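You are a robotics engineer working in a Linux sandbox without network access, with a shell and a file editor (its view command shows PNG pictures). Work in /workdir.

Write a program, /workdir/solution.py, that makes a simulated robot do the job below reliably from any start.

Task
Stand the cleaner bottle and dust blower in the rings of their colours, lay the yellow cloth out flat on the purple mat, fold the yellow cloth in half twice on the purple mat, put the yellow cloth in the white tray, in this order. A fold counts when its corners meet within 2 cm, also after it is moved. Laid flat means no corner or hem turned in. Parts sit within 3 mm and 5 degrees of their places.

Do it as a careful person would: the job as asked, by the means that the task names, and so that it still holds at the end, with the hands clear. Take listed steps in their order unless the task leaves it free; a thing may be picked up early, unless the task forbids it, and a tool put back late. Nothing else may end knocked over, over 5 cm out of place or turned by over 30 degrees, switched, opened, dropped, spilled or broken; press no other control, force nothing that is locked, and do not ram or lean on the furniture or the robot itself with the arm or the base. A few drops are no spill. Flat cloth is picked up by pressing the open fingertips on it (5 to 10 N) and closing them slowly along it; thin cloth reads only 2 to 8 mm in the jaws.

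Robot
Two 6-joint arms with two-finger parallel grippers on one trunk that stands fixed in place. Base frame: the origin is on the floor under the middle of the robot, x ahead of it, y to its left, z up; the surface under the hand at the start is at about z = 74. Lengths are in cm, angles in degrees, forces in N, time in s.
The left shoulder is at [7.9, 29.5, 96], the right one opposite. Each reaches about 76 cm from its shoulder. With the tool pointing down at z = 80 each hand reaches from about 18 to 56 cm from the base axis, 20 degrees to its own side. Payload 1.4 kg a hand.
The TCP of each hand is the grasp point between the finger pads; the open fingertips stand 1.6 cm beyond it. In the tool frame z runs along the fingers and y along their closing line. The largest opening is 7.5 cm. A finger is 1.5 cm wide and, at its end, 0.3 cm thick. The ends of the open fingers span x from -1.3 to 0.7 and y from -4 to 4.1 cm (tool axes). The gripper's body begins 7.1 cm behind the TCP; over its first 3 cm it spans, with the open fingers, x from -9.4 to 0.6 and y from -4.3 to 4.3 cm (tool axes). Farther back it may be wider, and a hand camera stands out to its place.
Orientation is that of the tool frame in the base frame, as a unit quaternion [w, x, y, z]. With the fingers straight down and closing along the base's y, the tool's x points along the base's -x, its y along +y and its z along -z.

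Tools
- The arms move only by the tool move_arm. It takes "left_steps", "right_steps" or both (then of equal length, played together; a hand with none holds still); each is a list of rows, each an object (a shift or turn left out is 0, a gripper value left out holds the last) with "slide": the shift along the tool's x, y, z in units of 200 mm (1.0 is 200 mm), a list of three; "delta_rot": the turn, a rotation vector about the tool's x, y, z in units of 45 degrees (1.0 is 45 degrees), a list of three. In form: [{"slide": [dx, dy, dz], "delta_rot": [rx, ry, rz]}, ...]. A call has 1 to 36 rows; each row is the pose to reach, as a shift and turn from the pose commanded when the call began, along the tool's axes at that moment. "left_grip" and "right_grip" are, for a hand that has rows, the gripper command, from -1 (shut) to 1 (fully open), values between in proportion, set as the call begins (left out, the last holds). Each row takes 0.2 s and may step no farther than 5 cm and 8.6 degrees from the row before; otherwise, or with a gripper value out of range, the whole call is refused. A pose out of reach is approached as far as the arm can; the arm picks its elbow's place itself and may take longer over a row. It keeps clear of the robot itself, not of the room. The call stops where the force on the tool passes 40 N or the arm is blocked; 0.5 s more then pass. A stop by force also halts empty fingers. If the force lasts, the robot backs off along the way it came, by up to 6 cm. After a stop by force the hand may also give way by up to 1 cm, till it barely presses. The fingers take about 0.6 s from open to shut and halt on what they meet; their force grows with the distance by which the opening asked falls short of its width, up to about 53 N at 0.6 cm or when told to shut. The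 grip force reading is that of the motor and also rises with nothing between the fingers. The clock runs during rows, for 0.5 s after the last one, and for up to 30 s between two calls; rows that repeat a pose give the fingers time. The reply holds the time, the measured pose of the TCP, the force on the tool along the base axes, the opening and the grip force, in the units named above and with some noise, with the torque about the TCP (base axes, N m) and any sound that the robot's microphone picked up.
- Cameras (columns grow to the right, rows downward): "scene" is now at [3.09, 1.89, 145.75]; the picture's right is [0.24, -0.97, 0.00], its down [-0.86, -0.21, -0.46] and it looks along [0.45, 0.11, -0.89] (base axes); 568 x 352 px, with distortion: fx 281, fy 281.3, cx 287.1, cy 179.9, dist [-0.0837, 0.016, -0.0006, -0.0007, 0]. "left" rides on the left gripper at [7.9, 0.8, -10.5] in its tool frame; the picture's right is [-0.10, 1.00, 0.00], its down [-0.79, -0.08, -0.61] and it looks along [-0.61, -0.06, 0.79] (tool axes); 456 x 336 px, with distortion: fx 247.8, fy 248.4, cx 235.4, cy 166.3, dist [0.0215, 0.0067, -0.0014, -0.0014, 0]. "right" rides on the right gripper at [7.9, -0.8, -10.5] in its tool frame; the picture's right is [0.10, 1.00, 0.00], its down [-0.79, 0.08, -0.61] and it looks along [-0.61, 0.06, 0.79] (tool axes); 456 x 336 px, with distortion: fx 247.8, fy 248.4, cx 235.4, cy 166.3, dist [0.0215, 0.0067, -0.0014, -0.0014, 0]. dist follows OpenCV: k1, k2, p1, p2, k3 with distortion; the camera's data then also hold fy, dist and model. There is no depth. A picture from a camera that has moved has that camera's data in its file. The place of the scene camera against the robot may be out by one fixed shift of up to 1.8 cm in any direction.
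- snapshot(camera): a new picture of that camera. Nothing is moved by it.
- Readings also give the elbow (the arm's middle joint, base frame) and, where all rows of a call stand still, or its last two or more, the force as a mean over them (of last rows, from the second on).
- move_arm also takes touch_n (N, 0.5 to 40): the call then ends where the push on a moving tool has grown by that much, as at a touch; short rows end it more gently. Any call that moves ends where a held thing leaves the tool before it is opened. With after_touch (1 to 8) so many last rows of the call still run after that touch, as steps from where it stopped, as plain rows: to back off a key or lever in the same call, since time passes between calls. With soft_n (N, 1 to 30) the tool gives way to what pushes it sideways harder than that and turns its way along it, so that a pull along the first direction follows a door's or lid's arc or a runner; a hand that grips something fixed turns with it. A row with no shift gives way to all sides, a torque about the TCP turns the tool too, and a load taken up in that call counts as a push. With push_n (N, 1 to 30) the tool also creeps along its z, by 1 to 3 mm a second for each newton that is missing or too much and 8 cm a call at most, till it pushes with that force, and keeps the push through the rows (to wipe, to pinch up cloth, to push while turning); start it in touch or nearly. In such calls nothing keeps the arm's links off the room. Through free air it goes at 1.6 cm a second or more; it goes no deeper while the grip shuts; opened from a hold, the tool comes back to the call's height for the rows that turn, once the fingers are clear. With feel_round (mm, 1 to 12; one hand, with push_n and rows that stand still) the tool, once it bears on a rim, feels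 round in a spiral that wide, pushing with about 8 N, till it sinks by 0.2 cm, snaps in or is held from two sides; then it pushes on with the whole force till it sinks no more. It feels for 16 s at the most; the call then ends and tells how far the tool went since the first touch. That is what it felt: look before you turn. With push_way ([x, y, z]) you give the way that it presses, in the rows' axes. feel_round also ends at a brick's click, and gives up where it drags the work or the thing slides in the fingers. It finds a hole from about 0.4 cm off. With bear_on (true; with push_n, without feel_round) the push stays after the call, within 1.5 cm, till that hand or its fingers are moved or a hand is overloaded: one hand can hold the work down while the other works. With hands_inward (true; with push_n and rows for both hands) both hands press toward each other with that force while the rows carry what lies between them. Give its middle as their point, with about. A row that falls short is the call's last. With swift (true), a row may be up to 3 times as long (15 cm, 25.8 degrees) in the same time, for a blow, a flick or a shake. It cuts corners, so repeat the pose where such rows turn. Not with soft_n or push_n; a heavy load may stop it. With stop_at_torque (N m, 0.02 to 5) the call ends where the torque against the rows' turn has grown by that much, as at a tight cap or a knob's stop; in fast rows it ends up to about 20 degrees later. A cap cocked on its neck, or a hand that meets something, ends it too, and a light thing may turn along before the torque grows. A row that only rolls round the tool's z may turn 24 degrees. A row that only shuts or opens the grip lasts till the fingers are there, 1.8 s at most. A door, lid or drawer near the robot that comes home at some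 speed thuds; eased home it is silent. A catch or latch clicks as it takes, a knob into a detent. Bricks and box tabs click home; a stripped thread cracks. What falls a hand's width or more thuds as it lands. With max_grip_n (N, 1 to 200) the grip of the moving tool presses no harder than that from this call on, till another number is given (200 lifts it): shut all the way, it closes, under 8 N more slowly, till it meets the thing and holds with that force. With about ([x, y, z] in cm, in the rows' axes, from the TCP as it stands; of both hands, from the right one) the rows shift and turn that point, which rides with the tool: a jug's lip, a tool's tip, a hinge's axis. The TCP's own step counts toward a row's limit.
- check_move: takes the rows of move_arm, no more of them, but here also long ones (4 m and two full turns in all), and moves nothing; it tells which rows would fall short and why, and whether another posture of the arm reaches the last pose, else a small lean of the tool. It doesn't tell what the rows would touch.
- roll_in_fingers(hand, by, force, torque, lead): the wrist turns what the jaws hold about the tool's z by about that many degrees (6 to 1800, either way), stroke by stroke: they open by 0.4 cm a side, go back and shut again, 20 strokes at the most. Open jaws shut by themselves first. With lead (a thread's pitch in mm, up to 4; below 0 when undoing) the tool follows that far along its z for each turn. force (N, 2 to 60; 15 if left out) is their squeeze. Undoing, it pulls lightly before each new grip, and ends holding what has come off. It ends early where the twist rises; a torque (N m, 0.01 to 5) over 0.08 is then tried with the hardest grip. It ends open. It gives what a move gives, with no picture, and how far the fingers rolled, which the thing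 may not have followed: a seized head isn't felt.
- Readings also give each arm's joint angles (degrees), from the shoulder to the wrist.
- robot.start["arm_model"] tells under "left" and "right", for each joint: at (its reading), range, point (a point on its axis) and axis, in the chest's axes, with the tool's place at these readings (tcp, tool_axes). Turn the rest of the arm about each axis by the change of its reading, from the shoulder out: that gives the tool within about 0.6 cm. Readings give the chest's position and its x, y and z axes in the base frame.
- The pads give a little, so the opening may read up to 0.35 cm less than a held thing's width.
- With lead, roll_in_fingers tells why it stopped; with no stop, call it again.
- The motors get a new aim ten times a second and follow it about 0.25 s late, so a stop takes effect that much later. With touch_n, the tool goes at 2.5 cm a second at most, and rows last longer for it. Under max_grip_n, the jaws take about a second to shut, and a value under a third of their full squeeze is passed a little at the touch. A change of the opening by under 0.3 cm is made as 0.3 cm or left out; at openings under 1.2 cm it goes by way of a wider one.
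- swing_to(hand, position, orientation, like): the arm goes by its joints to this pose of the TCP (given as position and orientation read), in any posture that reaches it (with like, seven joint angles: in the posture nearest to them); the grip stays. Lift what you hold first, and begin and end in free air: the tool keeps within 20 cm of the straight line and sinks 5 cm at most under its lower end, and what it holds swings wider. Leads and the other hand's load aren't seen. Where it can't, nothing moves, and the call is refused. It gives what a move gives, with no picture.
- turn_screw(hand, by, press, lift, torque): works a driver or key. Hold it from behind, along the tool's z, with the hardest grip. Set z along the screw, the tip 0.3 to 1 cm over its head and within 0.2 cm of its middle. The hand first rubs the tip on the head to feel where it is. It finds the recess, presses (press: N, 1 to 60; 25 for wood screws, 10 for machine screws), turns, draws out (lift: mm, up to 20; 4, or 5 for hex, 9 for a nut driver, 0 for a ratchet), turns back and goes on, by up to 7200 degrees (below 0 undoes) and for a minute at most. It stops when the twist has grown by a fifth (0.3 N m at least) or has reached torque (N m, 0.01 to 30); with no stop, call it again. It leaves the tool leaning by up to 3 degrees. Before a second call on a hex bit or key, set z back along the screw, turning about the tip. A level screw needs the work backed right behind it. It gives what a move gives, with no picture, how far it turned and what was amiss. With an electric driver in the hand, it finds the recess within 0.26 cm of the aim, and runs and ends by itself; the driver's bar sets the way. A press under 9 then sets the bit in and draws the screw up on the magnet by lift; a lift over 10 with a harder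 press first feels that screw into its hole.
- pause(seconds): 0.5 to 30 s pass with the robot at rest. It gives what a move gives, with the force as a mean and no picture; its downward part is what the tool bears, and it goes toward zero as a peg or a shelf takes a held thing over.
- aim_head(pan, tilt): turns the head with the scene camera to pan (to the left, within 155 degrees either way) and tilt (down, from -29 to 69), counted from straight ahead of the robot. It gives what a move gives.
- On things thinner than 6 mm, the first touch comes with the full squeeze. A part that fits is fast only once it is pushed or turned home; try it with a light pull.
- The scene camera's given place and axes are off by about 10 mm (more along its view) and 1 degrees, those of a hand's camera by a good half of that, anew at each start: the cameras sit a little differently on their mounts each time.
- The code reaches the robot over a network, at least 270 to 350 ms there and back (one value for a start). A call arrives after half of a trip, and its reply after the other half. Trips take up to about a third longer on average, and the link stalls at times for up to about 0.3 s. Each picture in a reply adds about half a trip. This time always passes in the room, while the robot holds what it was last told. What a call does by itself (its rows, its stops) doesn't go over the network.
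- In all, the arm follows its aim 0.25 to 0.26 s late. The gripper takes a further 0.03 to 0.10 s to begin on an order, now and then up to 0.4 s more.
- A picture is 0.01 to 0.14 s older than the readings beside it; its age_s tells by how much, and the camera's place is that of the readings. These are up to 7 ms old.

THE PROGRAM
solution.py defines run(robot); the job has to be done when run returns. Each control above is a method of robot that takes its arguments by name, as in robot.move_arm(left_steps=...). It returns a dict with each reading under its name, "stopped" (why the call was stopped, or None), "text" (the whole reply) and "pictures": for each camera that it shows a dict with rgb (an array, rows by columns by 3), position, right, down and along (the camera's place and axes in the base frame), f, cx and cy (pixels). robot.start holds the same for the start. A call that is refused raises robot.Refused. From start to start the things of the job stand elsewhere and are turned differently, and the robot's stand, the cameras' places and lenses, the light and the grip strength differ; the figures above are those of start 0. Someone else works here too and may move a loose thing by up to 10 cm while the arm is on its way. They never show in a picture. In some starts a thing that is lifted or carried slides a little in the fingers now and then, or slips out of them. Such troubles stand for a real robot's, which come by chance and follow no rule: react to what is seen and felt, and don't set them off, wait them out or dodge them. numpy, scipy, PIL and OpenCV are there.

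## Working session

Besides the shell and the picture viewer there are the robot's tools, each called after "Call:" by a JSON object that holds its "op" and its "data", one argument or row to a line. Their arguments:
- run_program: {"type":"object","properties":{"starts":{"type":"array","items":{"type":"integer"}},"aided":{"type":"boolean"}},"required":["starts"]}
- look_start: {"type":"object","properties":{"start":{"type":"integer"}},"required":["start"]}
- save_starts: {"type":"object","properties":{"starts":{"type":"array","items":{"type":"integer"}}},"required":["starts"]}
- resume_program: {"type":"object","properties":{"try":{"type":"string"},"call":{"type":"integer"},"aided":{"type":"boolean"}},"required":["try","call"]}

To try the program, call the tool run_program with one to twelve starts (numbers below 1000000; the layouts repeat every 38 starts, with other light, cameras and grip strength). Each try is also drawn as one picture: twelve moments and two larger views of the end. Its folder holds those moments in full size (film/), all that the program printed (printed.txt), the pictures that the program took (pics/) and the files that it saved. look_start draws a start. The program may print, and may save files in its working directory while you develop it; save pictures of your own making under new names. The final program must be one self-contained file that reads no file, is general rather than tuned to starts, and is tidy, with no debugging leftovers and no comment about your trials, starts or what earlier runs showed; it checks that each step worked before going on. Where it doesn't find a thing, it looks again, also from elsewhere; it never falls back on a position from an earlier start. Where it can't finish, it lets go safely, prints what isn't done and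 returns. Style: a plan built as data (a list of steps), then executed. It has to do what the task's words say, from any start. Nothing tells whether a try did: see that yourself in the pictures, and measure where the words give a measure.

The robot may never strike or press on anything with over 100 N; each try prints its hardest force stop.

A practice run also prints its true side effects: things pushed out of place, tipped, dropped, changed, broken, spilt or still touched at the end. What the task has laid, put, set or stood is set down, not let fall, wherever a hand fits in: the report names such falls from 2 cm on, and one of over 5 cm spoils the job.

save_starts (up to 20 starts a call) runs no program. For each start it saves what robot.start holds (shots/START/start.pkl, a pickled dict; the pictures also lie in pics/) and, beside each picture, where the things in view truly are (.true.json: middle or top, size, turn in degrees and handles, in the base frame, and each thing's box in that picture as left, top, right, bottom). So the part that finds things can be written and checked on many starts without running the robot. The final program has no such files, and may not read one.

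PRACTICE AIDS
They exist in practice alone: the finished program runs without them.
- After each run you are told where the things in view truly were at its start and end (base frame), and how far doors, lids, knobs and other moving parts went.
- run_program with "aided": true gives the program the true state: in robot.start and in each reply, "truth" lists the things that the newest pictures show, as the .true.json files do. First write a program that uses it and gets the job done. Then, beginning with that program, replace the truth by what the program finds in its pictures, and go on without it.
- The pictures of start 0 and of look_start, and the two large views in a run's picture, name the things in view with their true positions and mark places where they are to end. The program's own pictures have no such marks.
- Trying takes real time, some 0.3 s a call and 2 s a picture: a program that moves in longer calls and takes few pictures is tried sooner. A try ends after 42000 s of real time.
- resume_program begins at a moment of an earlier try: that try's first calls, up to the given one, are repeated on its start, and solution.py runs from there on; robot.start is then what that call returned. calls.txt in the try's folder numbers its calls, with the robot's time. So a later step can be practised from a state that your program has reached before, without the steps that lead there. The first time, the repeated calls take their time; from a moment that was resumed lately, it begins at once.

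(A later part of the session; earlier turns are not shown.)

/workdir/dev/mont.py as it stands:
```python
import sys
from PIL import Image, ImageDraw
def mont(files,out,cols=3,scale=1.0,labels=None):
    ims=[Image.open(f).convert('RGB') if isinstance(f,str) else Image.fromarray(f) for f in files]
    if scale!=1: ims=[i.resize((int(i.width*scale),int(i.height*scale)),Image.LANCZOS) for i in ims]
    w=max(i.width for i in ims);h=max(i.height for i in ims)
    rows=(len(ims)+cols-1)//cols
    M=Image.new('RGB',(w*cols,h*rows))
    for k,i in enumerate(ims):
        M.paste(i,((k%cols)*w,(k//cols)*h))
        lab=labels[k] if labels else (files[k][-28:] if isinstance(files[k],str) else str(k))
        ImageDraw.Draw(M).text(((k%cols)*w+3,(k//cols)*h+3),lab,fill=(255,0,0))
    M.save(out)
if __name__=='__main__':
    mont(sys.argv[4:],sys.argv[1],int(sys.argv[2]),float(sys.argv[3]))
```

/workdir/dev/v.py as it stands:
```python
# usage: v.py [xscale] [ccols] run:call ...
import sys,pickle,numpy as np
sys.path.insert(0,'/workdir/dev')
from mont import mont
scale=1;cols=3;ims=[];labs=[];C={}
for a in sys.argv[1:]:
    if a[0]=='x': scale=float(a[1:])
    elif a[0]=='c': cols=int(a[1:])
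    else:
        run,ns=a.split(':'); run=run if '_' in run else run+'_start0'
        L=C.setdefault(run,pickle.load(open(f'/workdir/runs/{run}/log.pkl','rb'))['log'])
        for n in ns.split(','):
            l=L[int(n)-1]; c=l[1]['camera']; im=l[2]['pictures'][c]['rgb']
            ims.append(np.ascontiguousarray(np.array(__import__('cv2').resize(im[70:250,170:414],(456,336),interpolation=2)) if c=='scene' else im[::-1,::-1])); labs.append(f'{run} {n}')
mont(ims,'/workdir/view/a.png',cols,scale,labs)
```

View /workdir/view/a.png

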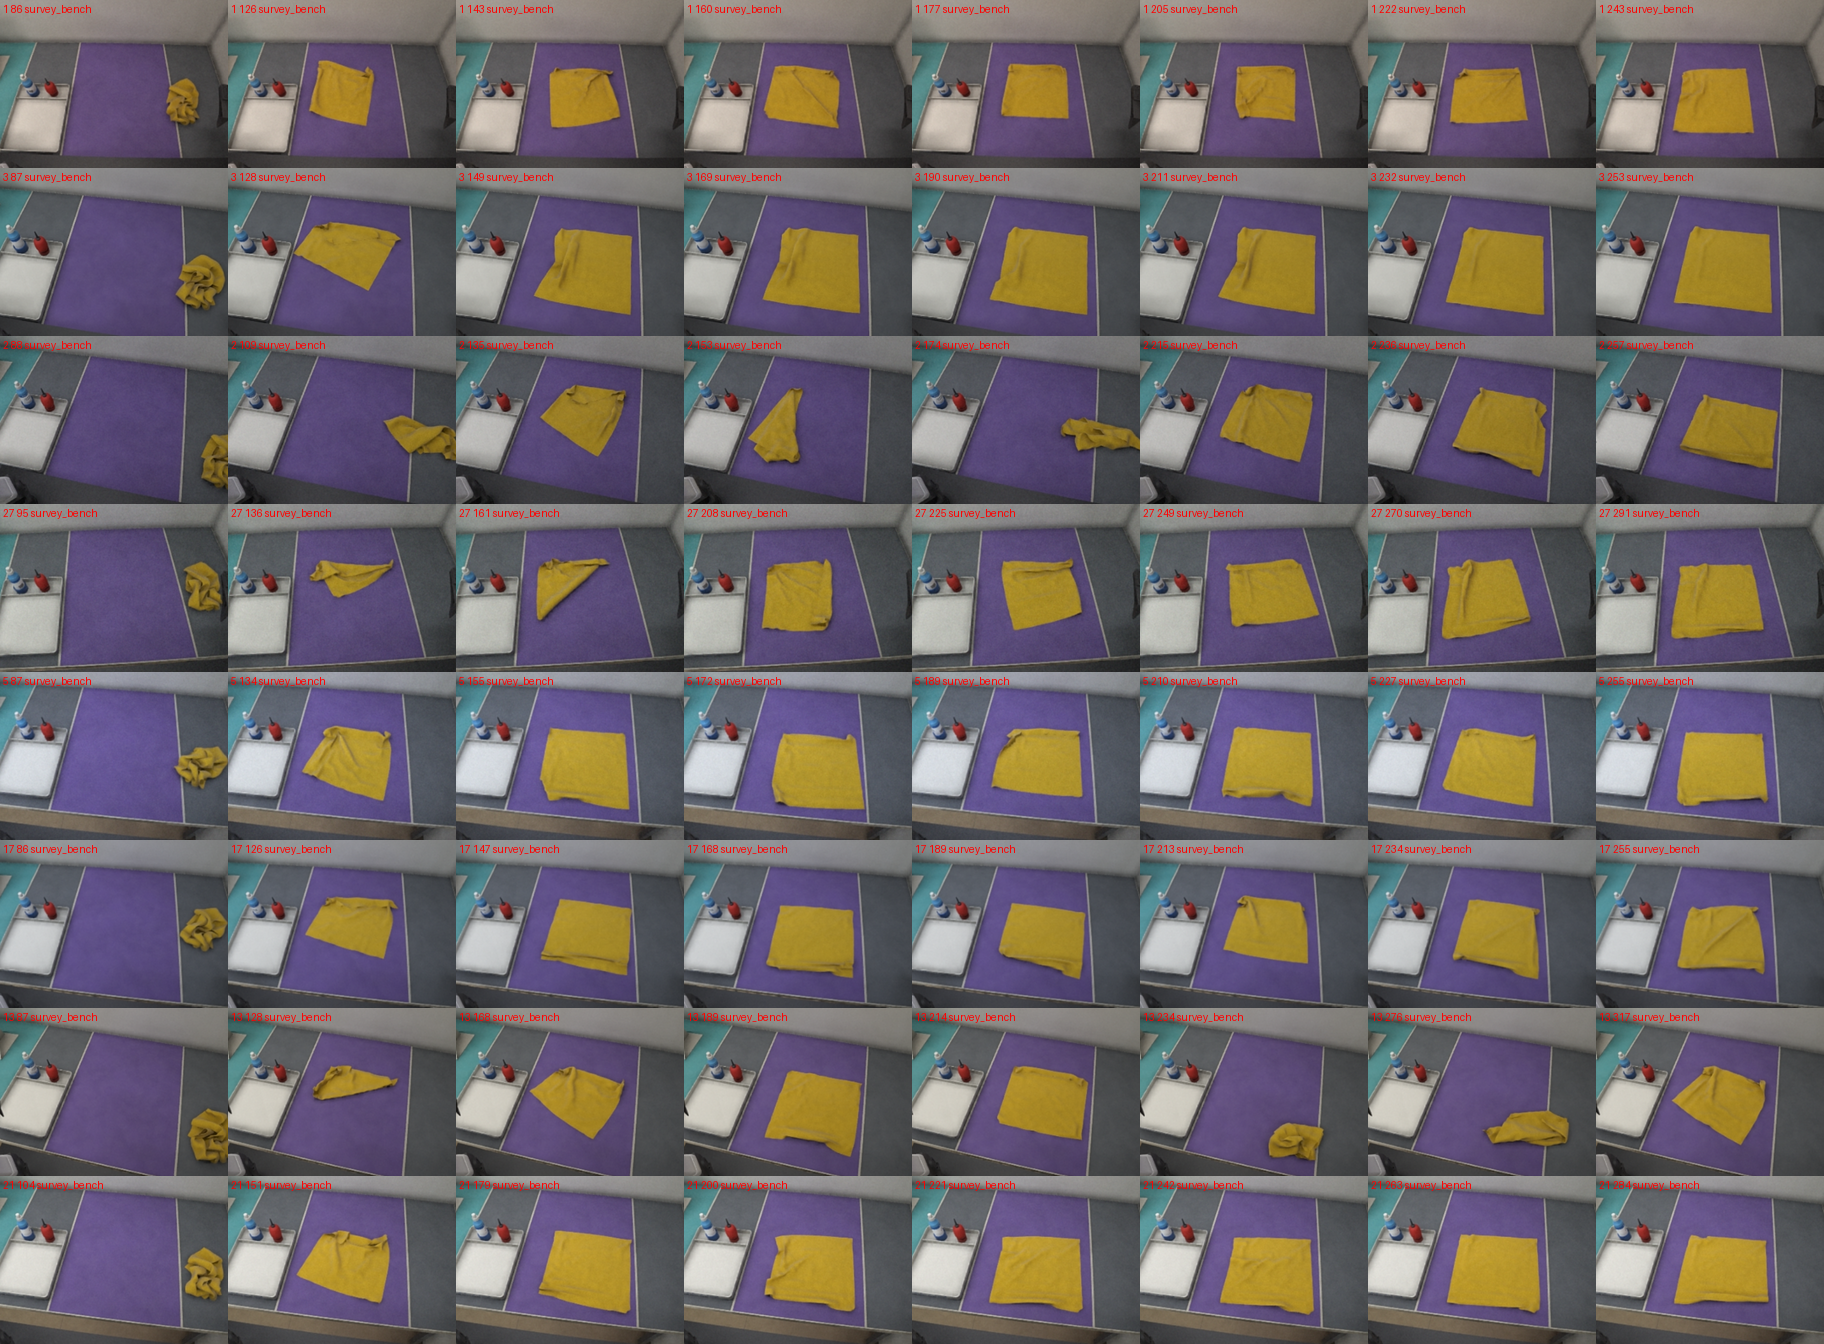

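```bash
cd /workdir && for s in 17 21 5 3; do echo "#### $s"; grep "survey_bench\|flat?\|pinched\|-- \|SETB\|STOP" runs/089_start$s/dbg.txt | sed 's/ragged/rg/;s/blunt/bl/;s/<survey_bench> t=[0-9]* //;s/flat? False //;s/ t=[0-9]*//' | cut -c1-150 | sed -n '9,100p'; done
```

```text
#### 17
[119] -- lay_forward (30.95)
[126]   open 0.75 top 2.9 (62.1 -18.5 0.6) (60.0 13.7 0.6) (43.7 22.8 0.1) (35.5 -11.6 0.1) sides [32.3 18.7 35.4 27.4]
[126]    share 0.77 sides [33.1 34.  24.1 35.9] rg 2.1 bl 2.0 mid [53.2  2.9] yaw -5
[134]    pinched left [45.7 16.8] yaw -106 lean 8 gap 0.26 right [40.5 -6.5] yaw 81 lean 8 gap 0.18
[134] -- lay_backward (25.10)
[147]   open 0.93 top 1.8 (62.2 -21.2 0.1) (65.3 13.7 0.1) (32.6 17.4 0.1) (29.2 -17.7 0.1) sides [35.1 32.9 35.2 33.3]
[147]    share 0.94 sides [34.1 35.  32.7 35.8] rg 0.5 bl 0.7 mid [47.5 -1.6] yaw -5
[155]    pinched left [36.2 12.1] yaw -93 lean 8 gap 0.21 right [ 33.6 -12.3] yaw 87 lean 8 gap 0.29
[155] -- lay_backward (25.10)
[168]   open 0.89 top 2.1 (61.0 -17.9 0.1) (60.6 16.9 0.3) (32.4 16.3 0.1) (28.0 -16.8 0.1) sides [34.8 28.2 33.4 33. ]
[168]    share 0.90 sides [32.8 34.9 31.8 35.3] rg 1.0 bl 0.8 mid [45.1  0.3] yaw 0
[176]    pinched left [32.7 12.2] yaw -103 lean 8 gap 0.21 right [ 32.7 -11.6] yaw 83 lean 8 gap 0.26
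[176] -- lay_backward (24.85)
[189]   open 0.84 top 2.7 (59.7 -19.9 0.1) (62.4 15.4 0.1) (38.2 16.0 0.2) (27.5 -16.3 0.1) sides [35.4 24.2 34.  32.4]
[189]    share 0.84 sides [31.5 35.7 27.6 35.2] rg 1.6 bl 1.1 mid [46.7 -0.5] yaw -6
[206]    pinched left [60.6 14.2] yaw -137 lean 20 gap 0.23 right [ 58.5 -16.8] yaw 129 lean 0 gap 0.26
[206] -- lay_forward (31.48)
[213]   open 0.82 top 2.8 (60.3 -15.8 0.6) (62.3 16.4 0.1) (36.8 18.8 0.1) (34.0 -16.5 0.1) sides [32.2 25.6 35.4 26.3]
[213]    share 0.84 sides [32.4 30.9 31.4 36.4] rg 1.8 bl 1.8 mid [50.7  0.8] yaw -2
[221]    pinched left [39.5 13. ] yaw -100 lean 8 gap 0.21 right [ 38.1 -10.7] yaw 91 lean 8 gap 0.21
[221] -- lay_backward (24.76)
[234]   open 0.90 top 2.8 (61.1 -19.5 0.1) (64.5 15.0 0.1) (33.4 17.0 0.1) (27.5 -17.2 0.1) sides [34.6 31.2 34.8 33.7]
[234]    share 0.90 sides [35.2 32.  31.2 36.1] rg 2.4 bl 1.2 mid [47.5 -0.1] yaw -7
[242]    pinched left [36.4 12.2] yaw -91 lean 8 gap 0.23 right [ 32.2 -12.1] yaw 82 lean 8 gap 0.21
[242] -- lay_backward (25.10)
[255]   open 0.84 top 2.3 (61.7 -14.9 0.7) (60.1 16.4 0.1) (31.7 17.1 0.9) (29.5 -16.1 0.1) sides [31.4 28.4 33.3 32.2]
[255]    share 0.84 sides [32.1 32.4 30.4 35.9] rg 2.1 bl 1.0 mid [45.8  1.8] yaw 8
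[263]    STOPPED stopped in row 2 (right hand): the held thing left the tool; the commanded pose is now the measured one
[271]    pinched left [32.7 12.7] yaw -93 lean 8 gap 0.18 right [ 34.5 -11.4] yaw 81 lean 8 gap 0.18
[271] -- lay_backward (25.10)
#### 21
[144] -- lay_forward (24.26)
[151]   open 0.76 top 3.0 (39.7 23.6 0.5) (31.5 -10.5 0.1) (65.9 -12.3 0.1) (56.9 7.4 1.3) sides [35.1 34.4 21.6 23.7]
[151]    share 0.78 sides [32.4 30.7 26.5 36.6] rg 2.5 bl 1.8 mid [49.1  3.7] yaw -8
[166]    pinched left [41.6 17.5] yaw -112 lean 8 gap 0.22 right [36.1 -5.5] yaw 83 lean 8 gap 0.18
[166] -- lay_backward (25.10)
[179]   open 0.95 top 1.6 (32.4 16.3 0.1) (29.6 -17.6 0.1) (63.5 -20.5 0.6) (64.5 14.9 0.1) sides [34.  34.  35.4 32.1]
[179]    share 0.96 sides [36.2 34.6 33.1 35.5] rg 1.0 bl 1.6 mid [47.1 -1.9] yaw -5
[187]    pinched left [35.3 10.6] yaw -101 lean 8 gap 0.26 right [ 32.6 -12.9] yaw 96 lean 8 gap 0.22
[187] -- lay_backward (24.97)
[200]   open 0.90 top 2.1 (33.2 16.3 0.1) (29.2 -16.7 0.1) (64.2 -17.3 0.2) (60.2 17.9 0.1) sides [33.2 35.  35.4 27.1]
[200]    share 0.90 sides [35.7 32.3 31.1 35.1] rg 2.5 bl 1.1 mid [46.8 -0.6] yaw -0
[208]    pinched left [34.6 11.2] yaw -102 lean 8 gap 0.18 right [ 33.1 -11.7] yaw 93 lean 8 gap 0.22
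[208] -- lay_backward (24.27)
[221]   open 0.92 top 1.5 (29.6 17.6 0.1) (29.9 -16.3 0.1) (63.6 -17.0 0.3) (60.2 18.1 0.1) sides [33.9 33.7 35.3 30.6]
[221]    share 0.92 sides [34.7 34.3 31.8 35.6] rg 1.3 bl 0.7 mid [45.9  0.4] yaw 2
[229]    pinched left [32.6 12.6] yaw -87 lean 8 gap 0.22 right [ 32.7 -10.9] yaw 86 lean 8 gap 0.18
[229] -- lay_backward (24.56)
[242]   open 0.92 top 2.0 (29.8 16.5 0.1) (29.3 -17.4 0.1) (63.4 -18.3 0.5) (60.2 16.5 0.1) sides [33.9 34.1 35.  30.4]
[242]    share 0.93 sides [35.7 33.9 31.3 35.8] rg 1.3 bl 1.2 mid [45.3 -0.9] yaw 2
[250]    pinched left [32.5 11.3] yaw -89 lean 8 gap 0.22 right [ 32.1 -12.6] yaw 98 lean 8 gap 0.18
[250] -- lay_backward (25.10)
[263]   open 0.96 top 1.3 (29.0 16.8 0.1) (29.5 -16.3 0.1) (63.7 -17.6 0.5) (62.0 17.3 0.1) sides [33.1 34.2 34.9 33. ]
[263]    share 0.96 sides [34.  35.1 33.8 35.7] rg 1.3 bl 0.7 mid [46.1 -0.1] yaw 2
[271]    pinched left [32.4 11.7] yaw -93 lean 8 gap 0.18 right [ 33.2 -12.1] yaw 91 lean 8 gap 0.18
[271] -- lay_backward (25.01)
[284]   open 0.88 top 2.3 (29.4 17.1 0.1) (34.7 -16.9 1.1) (62.6 -18.0 0.5) (61.8 16.2 0.1) sides [34.4 27.9 34.2 32.4]
[284]    share 0.88 sides [29.4 34.8 33.2 36.3] rg 1.3 bl 0.7 mid [46.6 -0.2] yaw 5
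[292]    pinched left [32.8 12.5] yaw -80 lean 8 gap 0.18 right [ 36.3 -12.3] yaw 96 lean 8 gap 0.11
[292] -- lay_backward (25.10)
#### 5
[127] -- lay_forward (26.49)
[134]   open 0.75 top 3.5 (62.1 11.9 0.1) (41.6 22.4 0.9) (32.4 -10.7 0.6) (65.6 -12.2 1.2) sides [23.  34.4 33.2 24.4]
[134]    share 0.78 sides [33.7 28.3 27.9 35.8] rg 1.6 bl 1.7 mid [51.3  2.4] yaw -12
[142]    pinched left [43.4 15.8] yaw -110 lean 8 gap 0.26 right [37.2 -6.1] yaw 80 lean 8 gap 0.23
[142] -- lay_backward (24.28)
[155]   open 0.95 top 1.7 (65.0 17.3 1.5) (33.6 12.1 0.1) (29.6 -17.5 0.5) (65.3 -16.9 0.1) sides [31.9 29.9 35.7 34.2]
[155]    share 0.96 sides [36.5 35.8 32.8 32.9] rg 2.0 bl 1.1 mid [48.1 -0.3] yaw -3
[165]    pinched left [64.9 16.8] yaw 40 lean 44 gap 0.13 right [ 64.3 -14.6] yaw -43 lean 44 gap 0.26
[165] -- lay_forward (31.48)
[172]   open 0.93 top 2.8 (63.3 14.4 0.6) (29.9 13.5 1.4) (30.0 -20.2 0.4) (64.9 -16.3 0.1) sides [33.4 33.7 35.1 30.7]
[172]    share 0.94 sides [33.3 33.9 34.9 36.1] rg 2.4 bl 3.2 mid [45.9 -1.7] yaw 1
[182]    pinched left [32.2 10.7] yaw -40 lean 8 gap 0.18 right [ 32.2 -18. ] yaw 49 lean 8 gap 0.26
[182] -- lay_forward (29.08)
[189]   open 0.85 top 2.9 (34.8 18.7 0.8) (60.1 14.3 2.5) (63.2 -15.2 2.9) (34.5 -16.3 1.1) sides [25.7 29.7 28.8 35. ]
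[189]    share 0.87 sides [33.5 31.4 31.1 36.9] rg 1.2 bl 1.6 mid [50.5  0.6] yaw 1
[197]    pinched left [38.8 13. ] yaw -96 lean 8 gap 0.18 right [ 38.1 -10.9] yaw 95 lean 8 gap 0.21
[197] -- lay_backward (25.10)
[210]   open 0.93 top 2.8 (31.2 16.5 0.1) (65.5 16.8 0.1) (66.1 -18.0 0.1) (30.7 -16.5 0.6) sides [34.3 34.8 35.4 33. ]
[210]    share 0.95 sides [33.7 35.4 34.2 35.3] rg 2.4 bl 0.9 mid [49.2 -0.2] yaw -0
[220]    pinched left [33.8 14.7] yaw -38 lean 8 gap 0.31 right [ 33.5 -14.8] yaw 33 lean 8 gap 0.23
[220] -- lay_forward (30.01)
[227]   open 0.89 top 3.2 (60.6 14.5 2.1) (35.0 20.2 1.0) (30.5 -14.4 0.4) (63.2 -15.2 3.2) sides [26.2 34.9 32.8 29.8]
[227]    share 0.91 sides [32.5 34.4 32.6 35.7] rg 2.5 bl 1.8 mid [48.2  1.9] yaw -6
[242]    pinched left [37.4 14.4] yaw -108 lean 8 gap 0.21 right [34.6 -9.1] yaw 89 lean 8 gap 0.29
[242] -- lay_backward (25.10)
[255]   open 0.92 top 2.7 (63.0 19.1 0.3) (28.3 15.3 0.6) (32.1 -15.9 0.1) (64.4 -15.3 1.9) sides [34.9 31.4 32.4 34.5]
[255]    share 0.92 sides [31.  35.4 34.5 35.4] rg 1.7 bl 1.7 mid [47.7  1.1] yaw 7
[273]   !! SETBACK the fingers came up empty pinch<g<lay_by_tips<spread
[273] -- put_down ()
#### 3
[121] -- lay_forward (32.34)
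[128]   open 0.71 top 3.5 (48.6 27.8 0.2) (36.3 -4.5 0.1) (60.8 -16.4 2.5) (57.4 12.8 1.9) sides [34.6 27.3 29.4 17.4]
[128]    share 0.73 sides [32.  34.  22.3 35.4] rg 2.0 bl 2.1 mid [55.   6.1] yaw -13
[136]    pinched left [50.5 21.3] yaw -110 lean 8 gap 0.24 right [41.8 -0.8] yaw 71 lean 8 gap 0.24
[136] -- lay_backward (25.07)
[149]   open 0.92 top 2.8 (31.0 18.3 0.2) (28.7 -17.4 0.1) (64.3 -18.2 0.1) (61.2 12.6 0.1) sides [35.8 35.6 31.  30.7]
[149]    share 0.92 sides [36.  31.9 34.7 34.3] rg 2.2 bl 0.8 mid [46.9 -1.2] yaw -2
[157]    pinched left [33.8 12.1] yaw -99 lean 8 gap 0.17 right [ 32.5 -12. ] yaw 89 lean 8 gap 0.20
[157] -- lay_backward (25.10)
[169]   open 0.94 top 2.5 (29.6 17.7 0.2) (29.4 -17.9 0.1) (64.8 -17.5 0.1) (61.9 13.5 0.1) sides [35.6 35.4 31.1 32.6]
[169]    share 0.95 sides [35.8 31.9 35.4 34.9] rg 1.1 bl 0.8 mid [47.  -0.8] yaw -0
[177]    pinched left [33.1 11.9] yaw -95 lean 8 gap 0.20 right [ 32.9 -12.3] yaw 92 lean 8 gap 0.24
[177] -- lay_backward (25.10)
[190]   open 0.96 top 2.0 (29.6 18.1 0.2) (28.8 -17.6 0.1) (64.4 -18.1 0.1) (62.7 14.3 0.1) sides [35.7 35.6 32.4 33.3]
[190]    share 0.98 sides [36.  34.3 35.4 34.5] rg 1.2 bl 1.3 mid [46.7 -0.6] yaw -1
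[198]    pinched left [33.1 12.3] yaw -94 lean 8 gap 0.20 right [ 32.4 -12.1] yaw 90 lean 8 gap 0.24
[198] -- lay_backward (25.10)
[211]   open 0.93 top 2.8 (30.8 18.2 0.2) (28.9 -17.5 0.1) (64.5 -18.0 0.1) (62.6 14.1 0.1) sides [35.8 35.6 32.2 32.1]
[211]    share 0.95 sides [36.  32.8 35.2 34.1] rg 1.7 bl 0.6 mid [47.  -0.9] yaw -1
[219]    pinched left [33.7 12.1] yaw -99 lean 8 gap 0.20 right [ 32.6 -12. ] yaw 90 lean 8 gap 0.24
[219] -- lay_backward (25.10)
[232]   open 0.99 top 1.9 (28.6 17.8 0.2) (28.8 -18.0 0.1) (64.2 -17.9 0.1) (62.7 15.2 0.1) sides [35.8 35.4 33.1 34.2]
[232]    share 1.00 sides [35.8 34.2 35.8 35.7] rg 0.7 bl 0.9 mid [46.4 -0.4] yaw -0
[240]    pinched left [32.3 12.2] yaw -91 lean 8 gap 0.24 right [ 32.3 -12.3] yaw 92 lean 8 gap 0.20
[240] -- lay_backward (25.10)
[253]   open 1.00 top 1.9 (28.4 17.7 0.2) (29.5 -17.9 0.1) (65.1 -17.1 0.1) (63.7 16.2 0.1) sides [35.6 35.6 33.3 35.3]
[253]    share 1.01 sides [35.8 34.9 35.6 35.7] rg 1.0 bl 1.3 mid [46.8  0.2] yaw 1
[261]    pinched left [32.4 12.3] yaw -87 lean 8 gap 0.24 right [ 33.  -12.3] yaw 93 lean 8 gap 0.24
[261] -- lay_backward (25.10)
```

```bash
cd /workdir && python dev/v.py x1.05 c4 089_start17:147,168,189,234 089_start21:179,221,242,284 089_start5:155,210 089_start3:232,253
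```

```text
(no output)
```

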